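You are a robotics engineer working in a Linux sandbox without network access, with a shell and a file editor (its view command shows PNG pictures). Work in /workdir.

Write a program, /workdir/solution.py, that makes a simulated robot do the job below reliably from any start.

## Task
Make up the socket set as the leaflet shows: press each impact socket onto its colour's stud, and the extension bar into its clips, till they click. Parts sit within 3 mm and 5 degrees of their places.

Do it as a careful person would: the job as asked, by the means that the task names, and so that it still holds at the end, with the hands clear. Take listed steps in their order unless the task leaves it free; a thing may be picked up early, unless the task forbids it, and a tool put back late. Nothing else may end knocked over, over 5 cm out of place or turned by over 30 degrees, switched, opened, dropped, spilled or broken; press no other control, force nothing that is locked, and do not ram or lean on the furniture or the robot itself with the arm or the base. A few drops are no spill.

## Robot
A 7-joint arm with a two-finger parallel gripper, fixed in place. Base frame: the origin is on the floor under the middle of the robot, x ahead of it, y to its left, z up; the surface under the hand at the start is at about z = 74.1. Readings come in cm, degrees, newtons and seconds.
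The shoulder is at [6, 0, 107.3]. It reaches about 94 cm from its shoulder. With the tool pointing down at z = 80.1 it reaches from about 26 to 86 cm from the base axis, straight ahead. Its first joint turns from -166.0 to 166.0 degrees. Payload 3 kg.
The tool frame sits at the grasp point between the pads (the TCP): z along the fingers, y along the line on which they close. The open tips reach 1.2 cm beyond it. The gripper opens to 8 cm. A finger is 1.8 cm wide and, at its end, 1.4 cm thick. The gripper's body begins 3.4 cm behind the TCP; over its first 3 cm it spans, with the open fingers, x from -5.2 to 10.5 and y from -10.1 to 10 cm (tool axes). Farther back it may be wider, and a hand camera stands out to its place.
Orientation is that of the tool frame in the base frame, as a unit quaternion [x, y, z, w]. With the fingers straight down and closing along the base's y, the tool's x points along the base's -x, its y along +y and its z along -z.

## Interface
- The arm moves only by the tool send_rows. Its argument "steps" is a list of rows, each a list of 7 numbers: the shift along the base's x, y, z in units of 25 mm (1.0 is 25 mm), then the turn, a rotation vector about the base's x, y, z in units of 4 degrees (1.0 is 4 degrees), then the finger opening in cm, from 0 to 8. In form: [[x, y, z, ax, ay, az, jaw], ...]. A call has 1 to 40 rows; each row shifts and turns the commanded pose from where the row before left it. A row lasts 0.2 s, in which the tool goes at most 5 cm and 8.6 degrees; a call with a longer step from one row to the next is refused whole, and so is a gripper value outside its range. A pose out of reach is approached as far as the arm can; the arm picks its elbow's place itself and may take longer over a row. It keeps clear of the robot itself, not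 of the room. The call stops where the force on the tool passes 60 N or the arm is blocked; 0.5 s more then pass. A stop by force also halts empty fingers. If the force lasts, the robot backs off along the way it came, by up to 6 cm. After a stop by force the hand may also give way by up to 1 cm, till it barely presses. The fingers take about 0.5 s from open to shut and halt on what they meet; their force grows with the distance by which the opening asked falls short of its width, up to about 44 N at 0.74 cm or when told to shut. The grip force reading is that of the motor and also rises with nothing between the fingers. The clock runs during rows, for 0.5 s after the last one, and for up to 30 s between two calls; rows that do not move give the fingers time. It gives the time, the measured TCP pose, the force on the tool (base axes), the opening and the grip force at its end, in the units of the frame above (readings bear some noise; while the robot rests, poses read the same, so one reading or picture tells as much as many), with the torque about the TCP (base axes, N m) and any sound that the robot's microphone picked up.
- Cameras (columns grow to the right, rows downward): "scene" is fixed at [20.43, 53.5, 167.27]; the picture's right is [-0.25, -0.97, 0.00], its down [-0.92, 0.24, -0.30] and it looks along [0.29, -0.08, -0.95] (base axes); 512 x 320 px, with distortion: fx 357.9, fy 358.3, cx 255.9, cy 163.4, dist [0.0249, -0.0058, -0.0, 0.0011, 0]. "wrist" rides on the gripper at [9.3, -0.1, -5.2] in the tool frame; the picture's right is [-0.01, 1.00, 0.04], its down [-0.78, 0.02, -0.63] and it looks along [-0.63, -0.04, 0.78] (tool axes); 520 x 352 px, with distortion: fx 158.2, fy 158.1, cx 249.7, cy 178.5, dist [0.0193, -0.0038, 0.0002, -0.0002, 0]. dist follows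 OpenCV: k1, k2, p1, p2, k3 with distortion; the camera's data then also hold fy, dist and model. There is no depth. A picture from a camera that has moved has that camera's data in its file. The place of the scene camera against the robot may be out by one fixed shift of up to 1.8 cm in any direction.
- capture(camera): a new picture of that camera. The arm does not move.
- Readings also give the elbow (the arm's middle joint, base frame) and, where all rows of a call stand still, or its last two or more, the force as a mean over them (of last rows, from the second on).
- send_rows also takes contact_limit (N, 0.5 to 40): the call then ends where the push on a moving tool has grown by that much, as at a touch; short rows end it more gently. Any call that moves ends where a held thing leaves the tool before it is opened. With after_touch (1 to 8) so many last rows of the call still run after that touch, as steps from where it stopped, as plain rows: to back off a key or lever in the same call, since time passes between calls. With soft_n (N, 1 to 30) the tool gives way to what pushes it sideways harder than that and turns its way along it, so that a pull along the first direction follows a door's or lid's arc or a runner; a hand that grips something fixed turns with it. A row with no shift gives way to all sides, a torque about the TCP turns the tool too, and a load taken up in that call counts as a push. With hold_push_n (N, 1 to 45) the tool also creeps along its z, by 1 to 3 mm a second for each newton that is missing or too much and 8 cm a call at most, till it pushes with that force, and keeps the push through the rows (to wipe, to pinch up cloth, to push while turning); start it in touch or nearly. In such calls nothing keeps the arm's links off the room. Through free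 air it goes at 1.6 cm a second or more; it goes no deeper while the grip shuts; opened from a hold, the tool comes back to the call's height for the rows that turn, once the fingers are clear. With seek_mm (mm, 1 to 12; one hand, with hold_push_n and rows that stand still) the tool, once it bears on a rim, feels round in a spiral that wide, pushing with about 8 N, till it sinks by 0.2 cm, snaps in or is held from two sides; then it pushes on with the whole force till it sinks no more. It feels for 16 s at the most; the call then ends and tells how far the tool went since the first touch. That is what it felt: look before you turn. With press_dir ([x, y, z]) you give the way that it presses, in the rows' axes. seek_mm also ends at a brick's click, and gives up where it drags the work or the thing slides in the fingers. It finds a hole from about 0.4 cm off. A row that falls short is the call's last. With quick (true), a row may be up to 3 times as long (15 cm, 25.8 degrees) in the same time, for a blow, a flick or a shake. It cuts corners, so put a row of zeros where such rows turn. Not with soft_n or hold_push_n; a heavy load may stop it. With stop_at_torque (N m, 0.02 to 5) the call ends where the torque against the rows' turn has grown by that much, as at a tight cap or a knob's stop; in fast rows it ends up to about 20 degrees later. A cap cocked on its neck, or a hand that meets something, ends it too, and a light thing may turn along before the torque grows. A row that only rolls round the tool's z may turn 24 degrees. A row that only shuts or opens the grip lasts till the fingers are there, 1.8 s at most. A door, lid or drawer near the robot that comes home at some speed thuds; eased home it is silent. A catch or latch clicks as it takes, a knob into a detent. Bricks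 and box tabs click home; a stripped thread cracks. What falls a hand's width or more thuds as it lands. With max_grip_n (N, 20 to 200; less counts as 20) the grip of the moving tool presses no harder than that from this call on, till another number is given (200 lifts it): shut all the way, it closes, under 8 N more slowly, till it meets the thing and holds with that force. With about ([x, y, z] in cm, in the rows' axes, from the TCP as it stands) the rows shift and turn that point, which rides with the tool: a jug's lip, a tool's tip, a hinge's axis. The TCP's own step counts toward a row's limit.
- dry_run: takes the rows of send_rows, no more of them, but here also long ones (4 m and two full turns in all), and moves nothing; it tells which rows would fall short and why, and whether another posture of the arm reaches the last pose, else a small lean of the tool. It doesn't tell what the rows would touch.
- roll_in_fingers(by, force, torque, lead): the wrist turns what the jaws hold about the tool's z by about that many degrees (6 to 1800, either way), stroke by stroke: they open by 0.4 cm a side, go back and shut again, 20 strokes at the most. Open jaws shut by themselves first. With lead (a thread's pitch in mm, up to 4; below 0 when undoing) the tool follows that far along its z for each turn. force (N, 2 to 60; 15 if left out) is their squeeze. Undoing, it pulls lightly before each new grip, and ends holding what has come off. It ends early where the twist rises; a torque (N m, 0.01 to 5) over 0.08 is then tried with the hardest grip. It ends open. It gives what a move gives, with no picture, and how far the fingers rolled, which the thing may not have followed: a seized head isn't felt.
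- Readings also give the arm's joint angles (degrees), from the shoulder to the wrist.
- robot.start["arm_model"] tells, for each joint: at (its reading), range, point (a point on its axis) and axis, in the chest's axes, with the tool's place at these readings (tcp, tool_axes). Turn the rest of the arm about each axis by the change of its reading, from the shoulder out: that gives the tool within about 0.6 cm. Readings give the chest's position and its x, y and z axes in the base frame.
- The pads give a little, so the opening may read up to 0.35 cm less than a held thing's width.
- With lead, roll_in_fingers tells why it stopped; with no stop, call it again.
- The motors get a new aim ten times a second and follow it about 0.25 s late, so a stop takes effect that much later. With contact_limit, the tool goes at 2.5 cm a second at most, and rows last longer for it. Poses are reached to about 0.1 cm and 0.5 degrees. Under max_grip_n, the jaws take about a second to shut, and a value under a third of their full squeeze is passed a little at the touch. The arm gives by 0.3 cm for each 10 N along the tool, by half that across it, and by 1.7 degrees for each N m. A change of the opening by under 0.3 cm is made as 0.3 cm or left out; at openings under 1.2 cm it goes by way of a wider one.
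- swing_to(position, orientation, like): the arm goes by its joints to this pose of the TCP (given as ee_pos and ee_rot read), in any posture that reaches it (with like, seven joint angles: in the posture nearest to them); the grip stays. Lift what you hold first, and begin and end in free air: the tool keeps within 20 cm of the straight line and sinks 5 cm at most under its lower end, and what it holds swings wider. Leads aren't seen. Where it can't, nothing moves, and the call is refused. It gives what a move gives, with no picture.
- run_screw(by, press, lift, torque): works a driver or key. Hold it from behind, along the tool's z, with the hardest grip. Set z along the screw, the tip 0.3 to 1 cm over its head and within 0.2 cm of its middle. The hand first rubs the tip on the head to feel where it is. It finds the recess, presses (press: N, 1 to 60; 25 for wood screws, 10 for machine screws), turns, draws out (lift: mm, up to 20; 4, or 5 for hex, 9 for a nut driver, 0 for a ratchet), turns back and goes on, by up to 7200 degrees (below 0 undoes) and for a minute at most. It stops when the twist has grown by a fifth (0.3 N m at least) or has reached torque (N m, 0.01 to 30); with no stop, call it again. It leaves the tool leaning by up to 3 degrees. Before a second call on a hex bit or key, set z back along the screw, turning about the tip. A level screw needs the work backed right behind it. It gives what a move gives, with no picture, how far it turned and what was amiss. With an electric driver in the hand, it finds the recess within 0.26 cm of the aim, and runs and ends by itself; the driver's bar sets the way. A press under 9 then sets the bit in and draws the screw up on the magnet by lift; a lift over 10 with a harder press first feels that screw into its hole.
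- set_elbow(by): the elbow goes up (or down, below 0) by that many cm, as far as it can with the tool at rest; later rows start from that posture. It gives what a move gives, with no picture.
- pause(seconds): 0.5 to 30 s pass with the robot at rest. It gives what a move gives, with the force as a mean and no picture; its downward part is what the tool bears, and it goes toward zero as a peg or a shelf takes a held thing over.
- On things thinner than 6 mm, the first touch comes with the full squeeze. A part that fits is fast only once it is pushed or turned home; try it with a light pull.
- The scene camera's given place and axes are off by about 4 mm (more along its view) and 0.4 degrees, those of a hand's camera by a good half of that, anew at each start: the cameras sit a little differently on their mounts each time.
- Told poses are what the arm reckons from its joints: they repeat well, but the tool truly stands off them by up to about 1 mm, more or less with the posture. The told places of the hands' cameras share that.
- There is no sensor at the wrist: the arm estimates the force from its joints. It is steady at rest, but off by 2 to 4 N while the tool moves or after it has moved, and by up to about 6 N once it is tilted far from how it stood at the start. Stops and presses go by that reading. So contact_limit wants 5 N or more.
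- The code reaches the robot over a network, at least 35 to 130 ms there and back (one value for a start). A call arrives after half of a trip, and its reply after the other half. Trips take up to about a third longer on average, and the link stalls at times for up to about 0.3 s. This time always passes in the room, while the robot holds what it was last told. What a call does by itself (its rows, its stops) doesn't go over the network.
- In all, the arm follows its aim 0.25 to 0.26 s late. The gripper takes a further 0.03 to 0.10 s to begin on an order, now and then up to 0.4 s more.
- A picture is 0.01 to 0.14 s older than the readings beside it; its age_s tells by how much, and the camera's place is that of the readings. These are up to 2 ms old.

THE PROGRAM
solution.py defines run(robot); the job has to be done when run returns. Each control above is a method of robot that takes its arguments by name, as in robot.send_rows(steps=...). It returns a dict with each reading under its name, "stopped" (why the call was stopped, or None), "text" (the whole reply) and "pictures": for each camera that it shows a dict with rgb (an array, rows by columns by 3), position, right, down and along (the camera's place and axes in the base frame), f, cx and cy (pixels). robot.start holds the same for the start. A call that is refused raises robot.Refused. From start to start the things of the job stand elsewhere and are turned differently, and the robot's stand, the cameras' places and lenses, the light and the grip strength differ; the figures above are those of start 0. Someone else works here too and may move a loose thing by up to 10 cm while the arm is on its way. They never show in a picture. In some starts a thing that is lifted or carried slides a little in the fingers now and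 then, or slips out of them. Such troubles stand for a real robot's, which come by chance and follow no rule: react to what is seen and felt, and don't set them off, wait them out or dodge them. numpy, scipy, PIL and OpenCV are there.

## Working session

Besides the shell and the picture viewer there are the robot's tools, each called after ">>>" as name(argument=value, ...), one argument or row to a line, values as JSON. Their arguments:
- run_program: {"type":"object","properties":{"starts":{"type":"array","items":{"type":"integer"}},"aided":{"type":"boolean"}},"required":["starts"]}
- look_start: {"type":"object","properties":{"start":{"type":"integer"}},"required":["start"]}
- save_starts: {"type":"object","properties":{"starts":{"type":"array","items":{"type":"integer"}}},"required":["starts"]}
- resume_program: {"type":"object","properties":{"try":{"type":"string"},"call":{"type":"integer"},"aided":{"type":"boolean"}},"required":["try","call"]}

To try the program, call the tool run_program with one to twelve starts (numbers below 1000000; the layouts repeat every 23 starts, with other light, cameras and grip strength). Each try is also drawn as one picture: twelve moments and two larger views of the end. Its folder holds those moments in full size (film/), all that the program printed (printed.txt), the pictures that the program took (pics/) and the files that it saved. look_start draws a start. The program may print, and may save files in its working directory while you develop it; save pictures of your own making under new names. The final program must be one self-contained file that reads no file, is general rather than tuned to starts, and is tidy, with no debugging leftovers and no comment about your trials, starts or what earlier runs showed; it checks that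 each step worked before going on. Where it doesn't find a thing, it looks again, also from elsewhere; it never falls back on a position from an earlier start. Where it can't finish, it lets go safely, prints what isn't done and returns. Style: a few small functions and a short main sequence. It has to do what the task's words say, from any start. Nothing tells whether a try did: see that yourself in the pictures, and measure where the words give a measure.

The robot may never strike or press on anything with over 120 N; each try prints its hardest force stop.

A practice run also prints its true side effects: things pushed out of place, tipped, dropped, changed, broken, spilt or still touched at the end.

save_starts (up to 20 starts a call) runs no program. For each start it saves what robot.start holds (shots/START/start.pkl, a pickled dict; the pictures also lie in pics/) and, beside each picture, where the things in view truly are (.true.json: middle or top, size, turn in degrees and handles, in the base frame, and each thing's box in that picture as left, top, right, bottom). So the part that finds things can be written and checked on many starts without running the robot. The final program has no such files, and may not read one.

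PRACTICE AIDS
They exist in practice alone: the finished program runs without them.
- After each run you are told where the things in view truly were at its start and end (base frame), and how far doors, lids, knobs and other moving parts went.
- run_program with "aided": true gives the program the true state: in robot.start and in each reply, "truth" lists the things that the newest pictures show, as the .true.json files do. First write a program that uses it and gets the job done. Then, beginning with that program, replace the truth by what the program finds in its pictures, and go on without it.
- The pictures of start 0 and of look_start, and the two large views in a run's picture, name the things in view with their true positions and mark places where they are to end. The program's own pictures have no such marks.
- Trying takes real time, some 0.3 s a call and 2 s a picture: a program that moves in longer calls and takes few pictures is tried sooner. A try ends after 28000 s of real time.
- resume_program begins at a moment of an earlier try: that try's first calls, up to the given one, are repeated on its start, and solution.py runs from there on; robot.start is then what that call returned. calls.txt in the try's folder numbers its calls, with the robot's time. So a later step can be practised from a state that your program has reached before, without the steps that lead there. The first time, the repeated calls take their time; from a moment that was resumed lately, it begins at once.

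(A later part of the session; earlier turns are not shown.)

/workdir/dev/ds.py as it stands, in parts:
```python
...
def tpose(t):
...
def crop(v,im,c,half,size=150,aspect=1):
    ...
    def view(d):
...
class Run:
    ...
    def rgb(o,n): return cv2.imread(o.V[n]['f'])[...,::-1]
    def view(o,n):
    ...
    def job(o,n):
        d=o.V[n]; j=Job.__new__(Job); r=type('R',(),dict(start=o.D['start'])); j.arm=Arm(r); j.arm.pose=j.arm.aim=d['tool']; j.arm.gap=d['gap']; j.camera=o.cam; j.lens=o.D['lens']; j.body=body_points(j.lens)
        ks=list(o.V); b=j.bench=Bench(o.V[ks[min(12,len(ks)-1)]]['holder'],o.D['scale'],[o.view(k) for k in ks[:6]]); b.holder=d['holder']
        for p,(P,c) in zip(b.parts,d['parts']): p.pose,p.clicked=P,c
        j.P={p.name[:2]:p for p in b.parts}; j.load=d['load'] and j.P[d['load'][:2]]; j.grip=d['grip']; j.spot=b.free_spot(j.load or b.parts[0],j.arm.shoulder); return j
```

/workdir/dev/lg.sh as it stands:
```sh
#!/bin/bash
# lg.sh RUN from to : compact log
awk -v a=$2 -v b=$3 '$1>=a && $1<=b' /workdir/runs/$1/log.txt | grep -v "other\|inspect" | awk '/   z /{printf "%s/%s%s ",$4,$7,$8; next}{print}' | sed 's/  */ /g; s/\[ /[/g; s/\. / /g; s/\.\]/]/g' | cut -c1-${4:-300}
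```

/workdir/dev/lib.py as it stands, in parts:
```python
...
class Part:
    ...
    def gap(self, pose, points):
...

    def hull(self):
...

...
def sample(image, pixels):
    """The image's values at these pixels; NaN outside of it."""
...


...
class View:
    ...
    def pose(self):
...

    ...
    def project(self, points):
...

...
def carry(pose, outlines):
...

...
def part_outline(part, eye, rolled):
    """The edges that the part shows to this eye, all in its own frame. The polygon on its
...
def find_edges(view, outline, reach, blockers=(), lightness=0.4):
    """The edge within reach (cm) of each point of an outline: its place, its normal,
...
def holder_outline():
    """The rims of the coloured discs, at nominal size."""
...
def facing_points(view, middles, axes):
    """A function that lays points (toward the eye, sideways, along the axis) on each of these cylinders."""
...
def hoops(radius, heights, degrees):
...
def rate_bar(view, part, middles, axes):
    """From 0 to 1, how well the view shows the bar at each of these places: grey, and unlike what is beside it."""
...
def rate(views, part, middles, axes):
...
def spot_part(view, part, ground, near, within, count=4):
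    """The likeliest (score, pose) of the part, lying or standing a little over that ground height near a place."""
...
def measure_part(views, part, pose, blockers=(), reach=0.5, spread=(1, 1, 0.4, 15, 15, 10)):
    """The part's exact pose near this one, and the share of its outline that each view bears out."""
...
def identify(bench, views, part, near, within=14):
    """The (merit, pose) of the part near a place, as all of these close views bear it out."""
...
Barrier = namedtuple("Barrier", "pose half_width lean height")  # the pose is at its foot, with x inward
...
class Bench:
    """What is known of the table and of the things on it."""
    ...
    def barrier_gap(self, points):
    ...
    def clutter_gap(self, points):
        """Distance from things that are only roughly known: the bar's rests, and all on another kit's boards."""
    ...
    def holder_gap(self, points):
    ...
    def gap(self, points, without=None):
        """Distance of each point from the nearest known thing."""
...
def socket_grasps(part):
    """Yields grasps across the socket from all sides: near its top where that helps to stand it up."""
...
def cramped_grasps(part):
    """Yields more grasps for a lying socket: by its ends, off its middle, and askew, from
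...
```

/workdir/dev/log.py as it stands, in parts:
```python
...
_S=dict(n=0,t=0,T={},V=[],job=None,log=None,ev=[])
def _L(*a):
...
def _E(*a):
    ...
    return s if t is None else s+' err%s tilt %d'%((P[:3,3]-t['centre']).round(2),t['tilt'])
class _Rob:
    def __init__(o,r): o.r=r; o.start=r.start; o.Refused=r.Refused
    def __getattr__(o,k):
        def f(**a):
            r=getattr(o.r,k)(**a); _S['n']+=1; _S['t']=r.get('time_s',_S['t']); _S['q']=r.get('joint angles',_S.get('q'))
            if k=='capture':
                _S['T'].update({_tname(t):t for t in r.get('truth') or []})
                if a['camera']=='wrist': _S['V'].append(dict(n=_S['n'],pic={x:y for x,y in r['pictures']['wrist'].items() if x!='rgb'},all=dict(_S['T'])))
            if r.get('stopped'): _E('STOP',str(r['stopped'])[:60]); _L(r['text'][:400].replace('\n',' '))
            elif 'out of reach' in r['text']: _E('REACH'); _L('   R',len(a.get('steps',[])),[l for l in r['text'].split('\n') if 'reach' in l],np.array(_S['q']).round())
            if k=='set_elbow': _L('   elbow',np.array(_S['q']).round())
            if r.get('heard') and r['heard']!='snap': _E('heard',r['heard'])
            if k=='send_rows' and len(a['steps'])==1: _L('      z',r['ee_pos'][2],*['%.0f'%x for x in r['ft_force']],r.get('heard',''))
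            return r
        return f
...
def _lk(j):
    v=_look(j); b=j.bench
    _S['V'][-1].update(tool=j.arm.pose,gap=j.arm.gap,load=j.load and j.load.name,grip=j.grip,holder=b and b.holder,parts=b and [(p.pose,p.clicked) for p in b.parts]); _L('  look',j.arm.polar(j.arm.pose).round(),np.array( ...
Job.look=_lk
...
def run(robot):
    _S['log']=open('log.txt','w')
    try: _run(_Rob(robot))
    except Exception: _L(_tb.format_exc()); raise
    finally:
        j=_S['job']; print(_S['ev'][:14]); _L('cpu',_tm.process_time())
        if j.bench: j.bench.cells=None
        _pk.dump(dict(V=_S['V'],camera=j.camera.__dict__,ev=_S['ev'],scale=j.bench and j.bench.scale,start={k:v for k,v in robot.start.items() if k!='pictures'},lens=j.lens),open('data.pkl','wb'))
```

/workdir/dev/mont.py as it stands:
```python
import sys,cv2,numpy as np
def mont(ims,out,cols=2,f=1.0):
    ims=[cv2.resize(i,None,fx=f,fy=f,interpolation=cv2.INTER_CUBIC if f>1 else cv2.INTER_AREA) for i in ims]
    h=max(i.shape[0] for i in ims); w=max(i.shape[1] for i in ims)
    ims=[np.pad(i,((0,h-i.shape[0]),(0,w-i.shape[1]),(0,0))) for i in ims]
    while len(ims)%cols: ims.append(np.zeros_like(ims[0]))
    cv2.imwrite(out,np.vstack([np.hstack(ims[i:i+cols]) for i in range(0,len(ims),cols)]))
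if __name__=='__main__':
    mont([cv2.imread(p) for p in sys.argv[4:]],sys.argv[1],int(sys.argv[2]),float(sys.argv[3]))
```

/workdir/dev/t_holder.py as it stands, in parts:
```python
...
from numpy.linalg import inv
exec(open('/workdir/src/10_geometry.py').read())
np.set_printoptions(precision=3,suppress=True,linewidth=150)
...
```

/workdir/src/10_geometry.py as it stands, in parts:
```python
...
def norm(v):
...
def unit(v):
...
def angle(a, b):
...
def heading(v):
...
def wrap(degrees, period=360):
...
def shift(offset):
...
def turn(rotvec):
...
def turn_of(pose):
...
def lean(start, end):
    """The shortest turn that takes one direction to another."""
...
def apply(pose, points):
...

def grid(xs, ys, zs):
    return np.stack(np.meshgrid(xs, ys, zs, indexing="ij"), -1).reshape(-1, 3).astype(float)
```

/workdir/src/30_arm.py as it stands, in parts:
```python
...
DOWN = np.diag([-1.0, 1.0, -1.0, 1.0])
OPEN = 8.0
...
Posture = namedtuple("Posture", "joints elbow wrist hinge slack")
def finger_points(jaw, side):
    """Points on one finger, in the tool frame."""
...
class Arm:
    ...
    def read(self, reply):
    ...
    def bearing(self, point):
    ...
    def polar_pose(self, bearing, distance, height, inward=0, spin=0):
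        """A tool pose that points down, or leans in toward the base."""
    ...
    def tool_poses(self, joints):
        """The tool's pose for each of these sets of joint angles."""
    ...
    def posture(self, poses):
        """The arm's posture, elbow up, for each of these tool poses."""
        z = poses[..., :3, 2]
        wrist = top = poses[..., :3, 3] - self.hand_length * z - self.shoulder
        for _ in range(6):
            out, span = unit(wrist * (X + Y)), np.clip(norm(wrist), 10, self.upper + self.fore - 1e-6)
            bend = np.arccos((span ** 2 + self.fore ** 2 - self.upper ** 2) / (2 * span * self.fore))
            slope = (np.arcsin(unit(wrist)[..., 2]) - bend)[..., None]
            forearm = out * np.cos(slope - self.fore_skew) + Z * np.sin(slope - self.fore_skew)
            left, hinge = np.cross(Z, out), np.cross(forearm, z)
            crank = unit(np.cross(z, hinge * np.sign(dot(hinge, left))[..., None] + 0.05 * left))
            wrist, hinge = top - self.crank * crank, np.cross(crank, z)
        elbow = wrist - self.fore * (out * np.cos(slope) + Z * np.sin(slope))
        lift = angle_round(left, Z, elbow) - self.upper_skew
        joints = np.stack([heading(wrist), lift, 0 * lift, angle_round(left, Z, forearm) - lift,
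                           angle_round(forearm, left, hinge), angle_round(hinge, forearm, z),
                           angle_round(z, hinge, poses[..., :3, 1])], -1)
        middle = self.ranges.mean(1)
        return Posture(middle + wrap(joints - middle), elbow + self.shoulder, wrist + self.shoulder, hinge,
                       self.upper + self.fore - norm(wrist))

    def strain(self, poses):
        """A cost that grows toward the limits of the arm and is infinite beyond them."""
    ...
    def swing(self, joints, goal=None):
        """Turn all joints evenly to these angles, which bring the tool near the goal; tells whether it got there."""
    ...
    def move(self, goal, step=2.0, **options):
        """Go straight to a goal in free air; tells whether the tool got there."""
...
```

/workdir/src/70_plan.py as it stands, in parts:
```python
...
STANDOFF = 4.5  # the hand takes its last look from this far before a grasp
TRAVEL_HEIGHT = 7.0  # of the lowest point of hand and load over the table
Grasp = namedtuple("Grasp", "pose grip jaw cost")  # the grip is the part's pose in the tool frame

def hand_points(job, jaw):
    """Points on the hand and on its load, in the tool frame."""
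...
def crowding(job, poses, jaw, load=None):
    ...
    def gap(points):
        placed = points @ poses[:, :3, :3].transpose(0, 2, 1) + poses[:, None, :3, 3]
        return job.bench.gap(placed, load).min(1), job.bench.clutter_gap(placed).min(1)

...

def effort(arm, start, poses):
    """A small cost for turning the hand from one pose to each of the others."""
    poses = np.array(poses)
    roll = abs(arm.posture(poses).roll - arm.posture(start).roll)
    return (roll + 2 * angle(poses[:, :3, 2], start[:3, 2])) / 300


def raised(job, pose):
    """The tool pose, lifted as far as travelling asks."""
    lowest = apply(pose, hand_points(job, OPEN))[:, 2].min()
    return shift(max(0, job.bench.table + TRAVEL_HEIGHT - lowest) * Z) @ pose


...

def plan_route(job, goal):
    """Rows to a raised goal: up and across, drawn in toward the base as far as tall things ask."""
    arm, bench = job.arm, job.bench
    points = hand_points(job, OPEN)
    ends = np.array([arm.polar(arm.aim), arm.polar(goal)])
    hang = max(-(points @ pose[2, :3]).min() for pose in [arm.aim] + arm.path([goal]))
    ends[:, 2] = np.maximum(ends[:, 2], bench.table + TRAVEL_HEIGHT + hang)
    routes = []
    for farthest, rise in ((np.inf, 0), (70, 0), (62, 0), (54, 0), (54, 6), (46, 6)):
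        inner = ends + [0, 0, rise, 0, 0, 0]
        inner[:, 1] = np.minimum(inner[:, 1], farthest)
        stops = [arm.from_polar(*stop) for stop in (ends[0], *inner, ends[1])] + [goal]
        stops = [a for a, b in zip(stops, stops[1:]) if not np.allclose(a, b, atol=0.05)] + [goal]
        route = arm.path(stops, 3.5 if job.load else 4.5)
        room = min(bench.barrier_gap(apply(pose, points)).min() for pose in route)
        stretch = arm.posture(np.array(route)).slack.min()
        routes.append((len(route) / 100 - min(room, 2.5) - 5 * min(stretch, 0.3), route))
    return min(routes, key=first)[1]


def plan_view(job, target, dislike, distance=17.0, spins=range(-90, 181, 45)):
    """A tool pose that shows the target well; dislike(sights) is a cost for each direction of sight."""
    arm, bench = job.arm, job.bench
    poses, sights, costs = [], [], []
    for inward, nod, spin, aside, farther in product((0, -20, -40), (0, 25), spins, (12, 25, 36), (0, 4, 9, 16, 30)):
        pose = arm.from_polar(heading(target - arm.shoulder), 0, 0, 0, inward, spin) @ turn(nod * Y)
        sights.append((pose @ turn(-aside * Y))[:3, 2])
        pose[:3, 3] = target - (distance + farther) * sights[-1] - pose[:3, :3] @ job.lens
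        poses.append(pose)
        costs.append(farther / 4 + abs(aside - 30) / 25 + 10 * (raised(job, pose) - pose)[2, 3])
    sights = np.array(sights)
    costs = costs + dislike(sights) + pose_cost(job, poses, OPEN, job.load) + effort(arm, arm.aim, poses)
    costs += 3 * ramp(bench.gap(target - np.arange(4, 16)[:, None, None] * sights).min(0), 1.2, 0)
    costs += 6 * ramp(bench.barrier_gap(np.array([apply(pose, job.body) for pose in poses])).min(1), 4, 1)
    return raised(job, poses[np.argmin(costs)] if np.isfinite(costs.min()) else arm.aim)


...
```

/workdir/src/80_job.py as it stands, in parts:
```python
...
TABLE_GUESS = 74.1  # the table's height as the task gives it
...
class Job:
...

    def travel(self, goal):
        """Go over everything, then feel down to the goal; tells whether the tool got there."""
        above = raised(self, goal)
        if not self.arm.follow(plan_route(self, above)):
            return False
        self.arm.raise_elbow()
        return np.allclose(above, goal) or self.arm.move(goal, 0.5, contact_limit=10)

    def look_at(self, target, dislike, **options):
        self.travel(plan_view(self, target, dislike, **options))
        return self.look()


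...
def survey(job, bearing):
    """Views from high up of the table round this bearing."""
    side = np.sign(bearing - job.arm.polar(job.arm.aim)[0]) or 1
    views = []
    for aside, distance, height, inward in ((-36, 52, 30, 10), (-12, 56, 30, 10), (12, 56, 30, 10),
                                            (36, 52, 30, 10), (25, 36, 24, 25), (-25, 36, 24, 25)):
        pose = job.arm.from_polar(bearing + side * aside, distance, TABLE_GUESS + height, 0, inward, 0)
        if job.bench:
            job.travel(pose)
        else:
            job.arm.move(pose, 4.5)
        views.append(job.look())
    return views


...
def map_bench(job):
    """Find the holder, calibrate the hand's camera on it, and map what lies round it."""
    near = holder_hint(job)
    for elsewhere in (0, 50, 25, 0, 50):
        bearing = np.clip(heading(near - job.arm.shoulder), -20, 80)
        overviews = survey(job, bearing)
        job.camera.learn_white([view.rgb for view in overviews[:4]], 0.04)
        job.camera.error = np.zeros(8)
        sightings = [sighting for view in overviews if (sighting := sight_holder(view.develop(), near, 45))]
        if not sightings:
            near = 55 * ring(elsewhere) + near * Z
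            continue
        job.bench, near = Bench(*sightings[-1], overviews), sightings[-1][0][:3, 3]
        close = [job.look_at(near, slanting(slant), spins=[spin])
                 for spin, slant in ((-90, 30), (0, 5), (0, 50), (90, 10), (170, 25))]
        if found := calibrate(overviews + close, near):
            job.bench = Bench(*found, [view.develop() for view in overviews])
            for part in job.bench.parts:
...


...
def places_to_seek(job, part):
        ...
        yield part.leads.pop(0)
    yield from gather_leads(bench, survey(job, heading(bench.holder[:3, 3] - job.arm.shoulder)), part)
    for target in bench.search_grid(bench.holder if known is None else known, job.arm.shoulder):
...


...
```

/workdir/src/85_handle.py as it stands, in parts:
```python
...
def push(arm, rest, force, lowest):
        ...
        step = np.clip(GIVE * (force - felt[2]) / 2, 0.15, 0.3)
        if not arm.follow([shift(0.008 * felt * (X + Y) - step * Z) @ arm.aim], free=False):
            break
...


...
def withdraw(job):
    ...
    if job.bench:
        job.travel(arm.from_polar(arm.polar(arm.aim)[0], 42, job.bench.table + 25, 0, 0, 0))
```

```bash
cd /workdir; python3 - <<'E'
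s=open('src/30_arm.py').read()
s=s.replace('''        for _ in range(6):
            out, span''','''        for pace in (1, 1, 0.7, 0.5, 0.5, 0.4, 0.4):
            out, span''')
s=s.replace('''+ 0.05 * left))
            wrist, hinge = top - self.crank * crank, np.cross(crank, z)
''','''+ 0.03 * left))
            miss = top - self.crank * crank - wrist
            wrist, hinge = wrist + pace * miss, np.cross(crank, z)
''')
s=s.replace('''        return Posture(middle + wrap(joints - middle), elbow + self.shoulder, wrist + self.shoulder, hinge,
                       self.upper + self.fore - norm(wrist))
''','''        slack = np.where(norm(miss) < 0.7, self.upper + self.fore - norm(wrist), -1)
        return Posture(middle + wrap(joints - middle), elbow + self.shoulder, wrist + self.shoulder, hinge, slack)
''')
s=s.replace('''        """The arm's posture, elbow up, for each of these tool poses."""''','''        """The arm's posture, elbow up, for each of these tool poses. The slack is the reach
        that is left; it is negative where there is no such posture."""''')
open('src/30_arm.py','w').write(s)

s=open('src/70_plan.py').read()
a=s.index('def effort'); b=s.index('def raised')
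s=s[:a]+'''def effort(arm, start, poses):
    """A small cost for turning the joints from one tool pose to each of the others."""
    return abs(arm.posture(np.array(poses)).joints - arm.posture(start).joints).sum(1) / 400


'''+s[b:]
s=s.replace('''def raised(job, pose):
    """The tool pose, lifted as far as travelling asks."""
    lowest = apply(pose, hand_points(job, OPEN))[:, 2].min()
    return shift(max(0, job.bench.table + TRAVEL_HEIGHT - lowest) * Z) @ pose
''','''def raised(job, pose, height=HOVER_HEIGHT):
    """The tool pose, lifted till all of hand and load is that high over the table."""
    lowest = apply(pose, hand_points(job, OPEN))[:, 2].min()
    return shift(max(0, job.bench.table + height - lowest) * Z) @ pose
''')
s=s.replace('''TRAVEL_HEIGHT = 7.0  # of the lowest point of hand and load over the table
''','''HOVER_HEIGHT, TRAVEL_HEIGHT = 7.0, 10.5
''')
a=s.index('def plan_route'); b=s.index('def plan_view')
s=s[:a]+'''def plan_route(job, goal):
    """The joint angles by way of which to swing to a raised goal: higher up and
    drawn in toward the base as far as the things on the table ask."""
    arm, bench, points = job.arm, job.bench, hand_points(job, OPEN)
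    ends = np.array([arm.joints, arm.posture(goal).joints])
    routes = []
    for farthest, rise in ((np.inf, 0), (np.inf, 5), (70, 3), (62, 5), (54, 5), (54, 12), (46, 12)):
        poses, inner = np.array([arm.aim, goal]), ends.copy()
        out = (poses[:, :3, 3] - arm.shoulder) * (X + Y)
        poses[:, :3, 3] += rise * Z - unit(out) * np.maximum(norm(out) - farthest, 0)[:, None]
        inner[:, :4] = arm.posture(poses).joints[:, :4]
        stops = [ends[0], *inner, ends[1]] if rise else list(ends)
        swept = apply_each(arm.tool_poses(np.vstack([np.linspace(a, b, 25) for a, b in zip(stops, stops[1:])])), points)
        room = min(bench.barrier_gap(swept).min(), bench.clutter_gap(swept).min(),
                   swept[..., 2].min() - bench.table - HOVER_HEIGHT)
        routes.append((rise / 100 - min(room, 2.5), stops[1:]))
    return min(routes, key=first)[1]


'''+s[b:]
s=s.replace("pose = arm.from_polar(heading(target - arm.shoulder), 0, 0, 0, inward, spin) @ turn(nod * Y)","pose = arm.polar_pose(arm.bearing(target), 0, 0, inward, spin) @ turn(nod * Y)")
s=s.replace("        placed = points @ poses[:, :3, :3].transpose(0, 2, 1) + poses[:, None, :3, 3]\n","        placed = apply_each(poses, points)\n")
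s=s.replace("bench.barrier_gap(np.array([apply(pose, job.body) for pose in poses]))","bench.barrier_gap(apply_each(np.array(poses), job.body))")
open('src/70_plan.py','w').write(s)

s=open('src/10_geometry.py').read()
s=s.replace('''def grid(''','''def apply_each(poses, points):
    return points @ poses[:, :3, :3].transpose(0, 2, 1) + poses[:, None, :3, 3]


def grid(''')
open('src/10_geometry.py','w').write(s)

s=open('src/80_job.py').read()
a=s.index('    def travel'); b=s.index('    def look_at')
s=s[:a]+'''    def travel(self, goal):
        """Go up and over everything, then feel down to the goal; tells whether the tool got there."""
        arm, above, near = self.arm, raised(self, goal, TRAVEL_HEIGHT), raised(self, goal)
        if not arm.move(raised(self, arm.aim, TRAVEL_HEIGHT)):
            return False
        *by_way_of, last = plan_route(self, above)
        return (all(map(arm.swing, by_way_of)) and arm.swing(last, above) and arm.move(near)
                and (np.allclose(near, goal) or arm.move(goal, 0.5, contact_limit=10)))

'''+s[b:]
s=s.replace("job.arm.polar(job.arm.aim)[0]","job.arm.bearing(job.arm.aim[:3, 3])")
s=s.replace("job.arm.from_polar(bearing + side * aside, distance, TABLE_GUESS + height, 0, inward, 0)","job.arm.polar_pose(bearing + side * aside, distance, TABLE_GUESS + height, inward)")
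s=s.replace("job.arm.move(pose, 4.5)","job.arm.swing(job.arm.posture(pose).joints, pose)")
s=s.replace("heading(near - job.arm.shoulder)","job.arm.bearing(near)").replace("heading(bench.holder[:3, 3] - job.arm.shoulder)","job.arm.bearing(bench.holder[:3, 3])")
open('src/80_job.py','w').write(s)
s=open('src/85_handle.py').read()
s=s.replace("arm.from_polar(arm.polar(arm.aim)[0], 42, job.bench.table + 25, 0, 0, 0)","arm.polar_pose(arm.bearing(arm.aim[:3, 3]), 42, job.bench.table + 25)")
s=s.replace(", free=False","")
open('src/85_handle.py','w').write(s)
E
dev/build.sh; cd dev; python3 t13.py; cat t10.py; grep -n "polar\b\|\.polar(\|\.path(" ../src/*.py
```

```text
0.68 [0.13 0.35 0.47 0.56 0.66 0.86] [0.38 0.94 1.22 1.39 1.59 1.71]
[ 45.  10. -16.] [-16.  30.   0. 144. -61. -15.  19.] 0.9 1.3 1.0
[ 63. -19. -26.] [ -2.  37.   0. 114. -78.  17.  99.] 0.7 1.6 2.8
[ 73.  21. -31.] [   1.   45.    0.   97.   71.   20. -128.] 0.6 1.6 1.9
[ 62.  -8. -32.] [ 11.  35.   0. 124.  51. -17.  15.] 0.6 1.3 0.5
[ 37. -16. -16.] [ -4.  -6.   0. 164. -69.  15.  20.] 0.6 1.6 6.1
[ 45.  31. -16.] [  -4.   20.    0.  142.   84.   32. -148.] 0.6 1.6 3.3
[ 48.  -5. -27.] [  10.   13.    0.  152.   38.  -14. -154.] 0.6 1.0 0.4
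[ 43. -17.  -5.] [ -1.  20.   0. 145. -58.  19.  85.] 0.6 1.4 0.4
[ 54. -35. -26.] [  6.  13.   0. 135. -81.  36. -28.] 0.5 1.3 3.0
[ 56.  18. -19.] [   0.   15.    0.  133.   52.   22. -172.] 0.5 1.4 0.0
from ds import *
from multiprocessing import Pool
class R_: pass
def mkjob(n):
    D,b,view=setup(n); j=R_(); r=R_(); r.start=shot(n); j.arm=Arm(r); j.load=None; j.bench=b
    j.lens=apply(inv(j.arm.pose),r.start['pictures']['wrist']['position']); j.body=body_points(j.lens)
    b.holder=hpose(D[0]['all']['socket holder'])[0]; b.chart([view(d) for d in D[:6]])
    for p in b.parts: p.pose=tpose(D[5]['all'][p.name])
    b.chart_rests([view(d) for d in D if d['tag'] in('look extension bar','pre extension bar')],b.parts[-1].pose[:3,3])
    return j
def one(n):
    j=mkjob(n); b=j.bench; msg='%2d'%n; t0=time.time()
    for p in b.parts:
        m=''
        for k in range(5):
            j.spot=b.free_spot(p,j.arm.shoulder); g=plan_grasp(j,p)
            if g is None: m+=' NONE'; break
            c,tool,kind=plan_place(j,p,g.grip,g.pose); sk=norm(turn_of(inv(g.pose)@p.pose@inv(g.grip)))
            m+=' %s%d%s(%.0f,%.0f)'%(kind.__name__[:2],round(angle(g.grip[:3,2],-Z)),('e' if abs(g.grip[1,2])>.7 else '')+('k%d'%round(sk) if sk>1 else ''),g.cost,c); p.pose=tool@g.grip
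            if kind is seat_places: break
            if kind is standing_places: p.pose=frame(j.spot+p.length/2*Z,Z,p.pose[:3,0])
        p.clicked=True
        if 'NONE' in m or 'k' in m or k>2 or any('(%d,'%i in m for i in range(6,50)): msg+=' | '+p.name[:2]+m
    return msg+' %.0fs'%(time.time()-t0)
if __name__=='__main__':
    for m in Pool(2).imap(one,range(23)): print(m)
```

```bash
cd /workdir; rm -f v/a.png; cat > dev/t14.py <<'E'
from ds import *
R=Run('018_start0'); j=R.job(248); p=j.P['15']; b=j.bench
m,p.pose=identify(b,[R.view(245),R.view(248)],p,np.array([58.8,63.1,75.3])); print(m,p.pose[:3,3],p.pose[:3,2])
for B in b.barriers: print(B.pose[:3,3],B.pose[:3,0],B.half_width,B.lean,apply(inv(B.pose),p.pose[:3,3]),inv(B.pose)[:3,:3]@p.pose[:3,2])
print('hull gap',b.barrier_gap(apply(p.pose,p.hull())).min(), 'holder',b.holder_gap(apply(p.pose,p.hull())).min())
G=list(cramped_grasps(p))+list(socket_grasps(p)); P=np.array([g.pose for g in G]); st=j.arm.strain(P); out=[]
for g,s in zip(G,st):
    if np.isfinite(s):
        jaw=g.jaw+.8; f=apply(g.pose,np.vstack([finger_points(jaw,-1),finger_points(jaw,1)])); bd=apply(g.pose,j.body)
        out.append((min(b.gap(f,p).min()-.15,b.gap(bd,p).min()-.4),b.barrier_gap(f).min(),b.holder_gap(f).min(),b.gap(f,p).min(),b.barrier_gap(bd).min(),b.gap(bd,p).min(),g.cost,g.jaw,angle(g.pose[:3,2],-Z)))
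print(np.array(sorted(out)[-14:]))
ims=[]
for n in (245,248):
    im,M=crop(R.view(n),np.ascontiguousarray(R.rgb(n)[...,::-1]),p.pose[:3,3],9,420); ims.append((255*(im/255)**0.75).astype(np.uint8))
cv2.imwrite('/workdir/v/a.png',np.hstack(ims))
E
cd dev; python3 t14.py
```

```text
0.33669017530825257 [58.82 63.12 75.31] [ 0.5  -0.87 -0.01]
[80.8  11.6  74.64] [ 0.66 -0.75  0.  ] 200 0 [-53.3   17.21   0.67] [ 0.98 -0.19 -0.01]
[61.78 63.68 74.64] [0.76 0.65 0.  ] 21.700000000000305 19.5 [-2.6   1.52  0.67] [-0.19 -0.98 -0.01]
[98.4  55.6  74.64] [0.75 0.66 0.  ] 200 0 [-24.94  31.64   0.67] [-0.19 -0.98 -0.01]
hull gap 1.2423416386767245 holder 3.8567334051970774
[[-0.54  0.6   3.54 -0.19  0.26 -0.14 10.65  4.3  30.25]
 [-0.54  0.88  3.51 -0.19  1.9  -0.14  7.15  4.   40.13]
 [-0.53  0.47  3.89 -0.05 -0.13 -0.13  3.15  3.6  10.02]
 [-0.51  1.35  3.57 -0.19  0.44 -0.11  6.65  4.   30.13]
 [-0.46  0.69  2.24 -0.05 -0.06 -0.06  7.15  4.    9.89]
 [-0.43  0.87  3.97 -0.19 -0.03 -0.03  7.15  4.   30.13]
 [-0.33  1.31  2.77 -0.14  1.97  0.07  3.15  3.6  20.01]
 [-0.28  1.    4.68 -0.05  0.12  0.12  7.15  4.   10.14]
 [-0.2   1.18  3.63 -0.05  0.75  0.38 11.15  4.3  10.25]
 [-0.2   1.95  3.72 -0.05  1.06  0.38  7.15  4.   10.14]
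 [-0.2   0.73  4.11 -0.05  0.29  0.29 10.65  4.3  10.25]
 [-0.2   1.47  4.2  -0.05  0.59  0.38  6.65  4.   10.14]
 [-0.2   0.93  3.44 -0.05  0.33  0.33  2.65  3.6  10.02]
 [-0.2   1.39  2.98 -0.05  0.8   0.38  3.15  3.6  10.02]]
```

View /workdir/v/a.png

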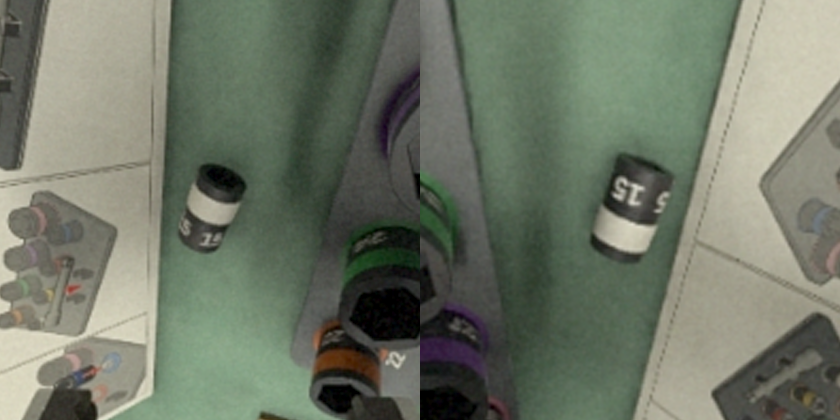

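```bash
cd /workdir; python3 - <<'E'
s=open('dev/t14.py').read()
s=s.replace("b=j.bench\n","ks=[k for k in R.V if 24<k<=36]; o=j.bench; b=j.bench=Bench(o.holder,o.scale,[R.view(k) for k in ks]); b.parts=o.parts; print(ks,b.table)\n",1)
open('dev/t14.py','w').write(s)
s=open('dev/ds.py').read()
s=s.replace("ks=list(o.V); b=j.bench=Bench(o.V[ks[min(12,len(ks)-1)]]['holder'],o.D['scale'],[o.view(k) for k in ks[:6]]); b.holder=d['holder']",
 "b=j.bench=Bench.__new__(Bench); b.chart=lambda v:0; b.__init__(d['holder'],o.D['scale'],[]); b.__dict__.update(o.D['maps']); b.barriers=[Barrier(*x) for x in b.barriers]")
s=s.replace("j.arm.pose=j.arm.aim=d['tool'];","j.arm.pose=j.arm.aim=d['tool']; j.arm.joints=d['q'];")
open('dev/ds.py','w').write(s)
s=open('dev/log.py').read()
s=s.replace("lens=j.lens)","lens=j.lens,final=_S.get('final'),maps=j.bench and dict(barriers=[tuple(x) for x in j.bench.barriers],**{k:getattr(j.bench,k) for k in ('bare','board_distance','foreign_distance')}))")
s=s.replace("update(tool=j.arm.pose,","update(q=j.arm.joints,tool=j.arm.pose,")
s=s.replace("j.arm.polar(","_pol(j.arm,")
s=s.replace("class _Rob:",'''def _pol(a,P):
    o=P[:3,3]-a.shoulder; l=turn(-heading(o)*Z)@P; t=lean(-Z,l[:3,2])
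    return np.array([heading(o),norm(o[:2]),P[2,3],*turn_of(t)[:2],heading((inv(t)@l@DOWN)[:3,0])])
class _Rob:''')
s=s.replace("            r=getattr(o.r,k)(**a); _S['n']+=1;","""            try: r=getattr(o.r,k)(**a)
            except o.r.Refused as e: _E('REFUSED',k); _L(str(e)[:300],a if k=='swing_to' else '',_S.get('q')); raise
            if k=='swing_to' and abs(np.subtract(r['joint angles'],a['like'])).max()>12: _E('posture'); _L(np.round(a['like']),np.round(r['joint angles']))
            _S['n']+=1;""")
s=s.replace("            if k=='set_elbow': _L('   elbow',np.array(_S['q']).round())\n","")
s=s.replace("len(a['steps'])==1: _L('      z',r['ee_pos'][2],*['%.0f'%x for x in r['ft_force']],r.get('heard',''))","len(a['steps'])==1 and a['steps'][0][2]<-.01: _L('      z',r['ee_pos'][2],*['%.0f'%x for x in r['ft_force']],r.get('heard') or '_',r['ee_pos'][:2])")
open('dev/log.py','w').write(s)
s=open('dev/lg.sh').read().replace('$4,$7,$8;','$4,$7,($8=="_"?"":$8);')
open('dev/lg.sh','w').write(s)
E
cd dev; sed -i "s/j=R.job(248);/R.D['maps']=dict(barriers=[],bare=np.ones(MAP_SHAPE,bool),board_distance=np.ones(MAP_SHAPE,np.float32),foreign_distance=np.ones(MAP_SHAPE,np.float32)); R.V[248]['q']=0; j=R.job(248);/" t14.py; python3 t14.py
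```

```text
[26, 28, 30, 32, 34, 36] 74.08697780868253
0.3503396729967204 [58.82 63.12 75.31] [ 0.5  -0.87 -0.01]
[81.8  12.2  74.09] [ 0.65 -0.76  0.  ] 200 0 [-53.64  15.59   1.22] [ 0.98 -0.18 -0.01]
[62.45 63.96 74.09] [0.75 0.66 0.  ] 21.800000000000306 19.5 [-3.3   1.75  1.22] [-0.19 -0.98 -0.01]
[96.6  58.8  74.09] [0.75 0.66 0.  ] 200 0 [-25.68  28.04   1.22] [-0.19 -0.98 -0.01]
hull gap 2.0647166004717774 holder 3.859507172077985
[[-0.2   1.52  2.24  0.5   0.78  0.2   7.15  4.    9.9 ]
 [-0.14  1.59  3.79  0.01  0.68  0.38  6.8   4.   30.13]
 [-0.14  0.86  3.72  0.01  0.51  0.33 10.8   4.3  30.24]
 [-0.08  1.1   4.59  0.5   0.66  0.32 11.15  4.3  10.25]
 [-0.07  0.98  3.92  0.36  0.63  0.33 11.15  4.3  30.24]
 [-0.07  1.07  2.66  0.5   0.33  0.33  6.65  4.    9.9 ]
 [-0.03  1.3   3.9   0.5   0.7   0.37  3.15  3.6  10.02]
 [-0.02  1.71  3.98  0.36  0.8   0.38  7.15  4.   30.13]
 [-0.02  2.02  3.63  0.5   1.58  0.38 11.15  4.3  10.25]
 [-0.02  1.56  4.11  0.5   1.12  0.38 10.65  4.3  10.25]
 [-0.02  2.78  3.73  0.5   1.9   0.38  7.15  4.   10.14]
 [-0.02  2.31  4.21  0.5   1.42  0.38  6.65  4.   10.14]
 [-0.02  1.76  3.44  0.5   1.17  0.38  2.65  3.6  10.02]
 [-0.02  2.23  2.98  0.5   1.63  0.38  3.15  3.6  10.02]]
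```

```bash
cd /workdir/dev; cat > t15.py <<'E'
from ds import *
R=Run('018_start8'); p=R.parts['ex']; P=R.V[585]['holder']@p.seat
for n in (585,587):
    v=R.view(n); place=facing_points(v,P[None,:3,3],P[None,:3,2]); print(rate_bar(v,p,P[None,:3,3],P[None,:3,2]),[(round(s,2),q[:3,3].round(1)) for s,q in spot_part(v,p,R.V[n]['holder'][2,3],P[:3,3],14)])
    for r,h in ((1.2,-5.8),(.8,-1),(.7,4.5)):
        a,b=place(hoops(.6*r,[h],(-90,90))),place(hoops(r+.5,[h],(-90,90)))
        print(sample(v.tint,a).ravel(),sample(v.tint,b).ravel(),sample(v.value,a).ravel(),sample(v.value,b).ravel())
    Q,s=measure_part([v],p,P); print((Q-P)[:3,3],s)
E
python3 t15.py
```

```text
[0.07] [(np.float64(0.23), array([59.4, -3.3, 76.8])), (np.float64(0.18), array([60.8, -2.8, 76.9])), (np.float64(0.14), array([65.5,  8.2, 76.8])), (np.float64(0.13), array([66.1, -2.1, 76.5]))]
[0.05 0.02 0.04 0.02] [-0.03  0.02 -0.04  0.  ] [0.32 0.45] [0.14 0.21]
[0.02 0.02 0.01 0.03] [-0.04  0.02 -0.05  0.  ] [0.32 0.47] [0.15 0.3 ]
[0.01 0.02 0.   0.03] [-0.02  0.01 -0.05 -0.  ] [0.37 0.47] [0.22 0.31]
[ 0.27 -0.02  0.33] [0.83]
[0.04] [(np.float64(0.19), array([66.4,  6.8, 76.7])), (np.float64(0.17), array([64.5,  6.5, 76.6])), (np.float64(0.16), array([60.6, -3.2, 76.6])), (np.float64(0.15), array([66.4,  6.5, 76.7]))]
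[ 0.04  0.02 -0.    0.02] [ 0.    0.01 -0.05  0.11] [0.28 0.53] [0.08 0.42]
[ 0.05  0.01 -0.    0.02] [-0.04  0.02 -0.05  0.05] [0.25 0.51] [0.09 0.32]
[0.01 0.01 0.01 0.02] [ 0.01 -0.01 -0.03  0.03] [0.29 0.55] [0.15 0.33]
[ 0.02 -0.09  0.01] [0.81]
```

```bash
cd /workdir; dev/lg.sh 018_start4 296 352 150 | grep -v "REACH\|look" | head -24; echo; dev/lg.sh 018_start12 378 390 150 | grep -v "REACH\|look"; echo; dev/lg.sh 018_start0 112 122 150 | grep "holder";  dev/lg.sh 018_start12 64 74 150 | grep "holder"
```

```text
76.26/-1 76.20/2 76.20/6 300 481 set down [60.28 55.33 76.28 -19.49 -33.03 -31.47]
303 485 id 15 1 0.04 [45.8 41.8 75.7] ax[-0.62 0.78 -0.13] err[11.99 -6.53 0.65] tilt 0
305 488 id 15 2 0.02 [46.9 41.8 74.9] ax[-0.49 0.85 -0.19] err[13.11 -6.55 -0.11] tilt 0
305 488 id 15 1 0.00 [57.2 34 75.4] ax[0.86 0.48 -0.19] err[23.44 -14.27 0.41] tilt 0
305 488 !! miss 15
318 506 !! survey
320 509 id 15 1 0.02 [60.2 20.5 75.1] ax[0.52 0.85 0.05] err[26.37 -27.78 0.08] tilt 0
322 512 id 15 2 0.00 [65.3 29.3 76.4] ax[-0.37 0.9 -0.23] err[31.55 -18.97 1.41] tilt 0
322 512 id 15 1 0.05 [58.8 22.8 76.7] ax[-0.99 0.15 -0.07] err[24.95 -25.52 1.75] tilt 0
324 517 id 15 2 0.00 [57.1 21.9 77.8] ax[0.99 0.02 -0.11] err[23.3 -26.44 2.77] tilt 0
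324 517 id 15 1 0.02 [64.8 29 74.9] ax[-0.32 0.91 0.28] err[31 -19.3 -0.11] tilt 0
326 521 id 15 2 0.00 [62.5 32.5 77.5] ax[-0.37 0.93 -0.01] err[28.73 -15.75 2.53] tilt 0
326 521 id 15 1 0.01 [58.2 31.4 74.4] ax[0.93 -0.36 0.09] err[24.36 -16.95 -0.57] tilt 0
326 521 !! miss 15
329 532 id 15 1 0.03 [59.1 20.2 74.7] ax[-1 0.06 0.03] err[25.26 -28.1 -0.29] tilt 0
331 537 id 15 2 0.02 [59.1 20.5 75.1] ax[-1 0.04 0.02] err[25.28 -27.83 0.13] tilt 0
331 537 id 15 1 0.11 [59.4 24.7 74.7] ax[-0.96 0.27 -0.08] err[25.61 -23.63 -0.3 ] tilt 0
333 541 id 15 2 0.00 [58 21.6 78 ] ax[-0.99 -0.13 0.09] err[24.24 -26.74 2.98] tilt 0
333 541 id 15 1 0.01 [58 34.6 74.1] ax[-0.76 -0.58 -0.28] err[24.21 -13.71 -0.88] tilt 0
333 541 !! miss 15
336 548 id 15 1 0.02 [74.8 27.2 76.3] ax[0.51 0.05 0.86] err[40.98 -21.14 1.28] tilt 0
338 553 id 15 2 0.00 [65 28.8 75.1] ax[-0.35 0.87 0.34] err[31.17 -19.47 0.08] tilt 0
338 553 id 15 1 0.03 [61.2 35.2 75.7] ax[0.38 -0.87 -0.32] err[27.41 -13.07 0.67] tilt 0
341 561 id 15 2 0.00 [69.2 28.5 77.2] ax[-0.99 -0.06 -0.09] err[35.41 -19.76 2.23] tilt 0

79.18/1 380 610 pressed [59.94 69.26 79.2 -0.33 0.09 -44.17]
380 610 FITTED 21 mm socket 12.09
382 612 id 19 1 0.00 None
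384 616 id 19 2 0.00 None
384 616 id 19 1 0.00 None
384 616 !! miss 19
386 623 id 19 1 0.33 [78.4 49.4 75.9] ax[-0.92 0.4 -0.02] err[0.11 0.07 -0.07] tilt 90
388 632 id 19 2 0.27 [78.4 49.4 76 ] ax[-0.91 0.4 -0.02] err[0.05 0.08 0.03] tilt 90
388 632 grasp 19 7.98 jaw 5.50 [34.3 87.6 76.7 25.6 -42.9 -147.6] grip [-0.5 0 0.42] [0 -1 -0] spot [10 52.4 74.56] 0.51

116 189 holder 0.61 [0.03 -0.05] yaw -42.58 [-0 -0.09] -43.00
116 189 holder 0.61 [0.02 -0.05] yaw -42.56 [-0 -0.09] -43.00
118 194 holder 0.94 [0.01 -0.02] yaw -42.74 [-0.02 -0.06] -43.00
118 194 holder 0.95 [0.01 -0.02] yaw -42.74 [-0.02 -0.06] -43.00
118 194 !! refind holder
121 198 holder 0.91 [-0.01 -0 ] yaw -42.76 [-0.03 -0.06] -43.00
121 198 holder 0.90 [-0.01 -0 ] yaw -42.76 [-0.03 -0.06] -43.00
 68 124 holder 0.66 [0.03 -0.01] yaw 60.43 [0.07 0 ] 61.00
 68 124 holder 0.29 [0.14 12.64] yaw 102.03 [0.18 12.66] 61.00
 70 126 holder 0.75 [0.01 -0.01] yaw 60.57 [0.05 0.01] 61.00
 70 126 holder 0.75 [0.01 -0.01] yaw 60.57 [0.05 0.01] 61.00
 70 126 !! refind holder
 73 130 holder 0.70 [0.01 -0 ] yaw 60.45 [0.05 0.01] 61.00
 73 130 holder 0.30 [-0.96 13.47] yaw 105.21 [-0.92 13.48] 61.00
```

```bash
cd /workdir/dev; rm -f ../v/a.png; cat > t16.py <<'E'
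from ds import *
ims=[]
R=Run('018_start4'); p=R.parts['15']
for n in (303,305):
    v=R.view(n); P=tpose(R.V[n]['all'][p.name]); print(rate([v],p,P[None,:3,3],P[None,:3,2]),[(round(s,2),q[:3,3].round(1)) for s,q in spot_part(v,p,73.19,P[:3,3],14)],measure_part([v],p,P)[1])
    ims.append(np.ascontiguousarray(R.rgb(n)[...,::-1]))
    a=facing_points(v,P[None,:3,3],P[None,:3,2])(hoops(p.radius,[p.band.mean()],(-40,0,40))); print(sample(v.tint,a).ravel(),sample(v.value,a).ravel())
for r,n in (('018_start0',116),('018_start12',68)):
    R=Run(r); v=R.view(n); d=R.V[n]; im=np.ascontiguousarray(R.rgb(n)[...,::-1]); H=d['holder']; S=R.D['scale']
    seated=[p for p,(P,c) in zip(R.parts.values(),d['parts']) if c]
    sh=carry(H,[holder_outline()*[[S],[1]]]+[carry(p.seat,[part_outline(p,apply(inv(H@p.seat),v.eye),False)[::2]]) for p in seated])
    pl,no,f=find_edges(v,sh,.15,[(p,H@p.seat) for p in seated]+[(R.parts[d['load'][:2]],d['tool']@d['grip'])]); q=v.project(sh[:,0]); e=np.sum((q-pl)*no,1)
    for a,b,c in zip(q,f,e):
        if b==b: cv2.circle(im,tuple(a.round().astype(int)),1,(255,0,0) if not b else (0,255,0) if abs(c)<.9 else (0,0,255))
    ims.append(im)
cv2.imwrite('/workdir/v/a.png',cv2.resize(np.vstack([np.hstack(ims[:2]),np.hstack(ims[2:])]),None,fx=1.4,fy=1.4))
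E
python3 t16.py
```

```text
[0.58] [(np.float64(0.25), array([47.2, 41.8, 74.8])), (np.float64(0.11), array([47. , 42. , 74.7])), (np.float64(0.09), array([47. , 42.8, 74.8])), (np.float64(0.08), array([33.9, 47.9, 75.1]))] [0.92]
[0.1  0.04 0.08 0.04 0.05 0.05] [0.56 0.48 0.44]
[0.] [(np.float64(0.1), array([46.8, 41.6, 74.7])), (np.float64(0.02), array([34.7, 48.6, 74.8])), (np.float64(0.01), array([33.6, 47.4, 75.1])), (np.float64(0.01), array([35.6, 47.5, 75.2]))] [1.]
[0.07 0.05 0.05 0.05  nan  nan] [0.41 0.45  nan]Traceback (most recent call last):
  File "/workdir/dev/t16.py", line 9, in <module>
    R=Run(r); v=R.view(n); d=R.V[n]; im=np.ascontiguousarray(R.rgb(n)[...,::-1]); H=d['holder']; S=R.D['scale']
                ~~~~~~^^^
  File "/workdir/dev/ds.py", line 43, in view
    d=o.V[n]; v=View(dict(d['pic'],rgb=o.rgb(n)),o.cam); v.blank_hand(d['tool'],d['gap']); return v.develop()
      ~~~^^^
KeyError: 116
```

View /workdir/v/a.png

```text
The path /workdir/v/a.png does not exist. Please provide a valid path.
```

```bash
cd /workdir/dev; sed -i "s/116),/115),/; s/,68))/,67))/" t16.py; python3 t16.py >/dev/null
```

```text
(no output)
```

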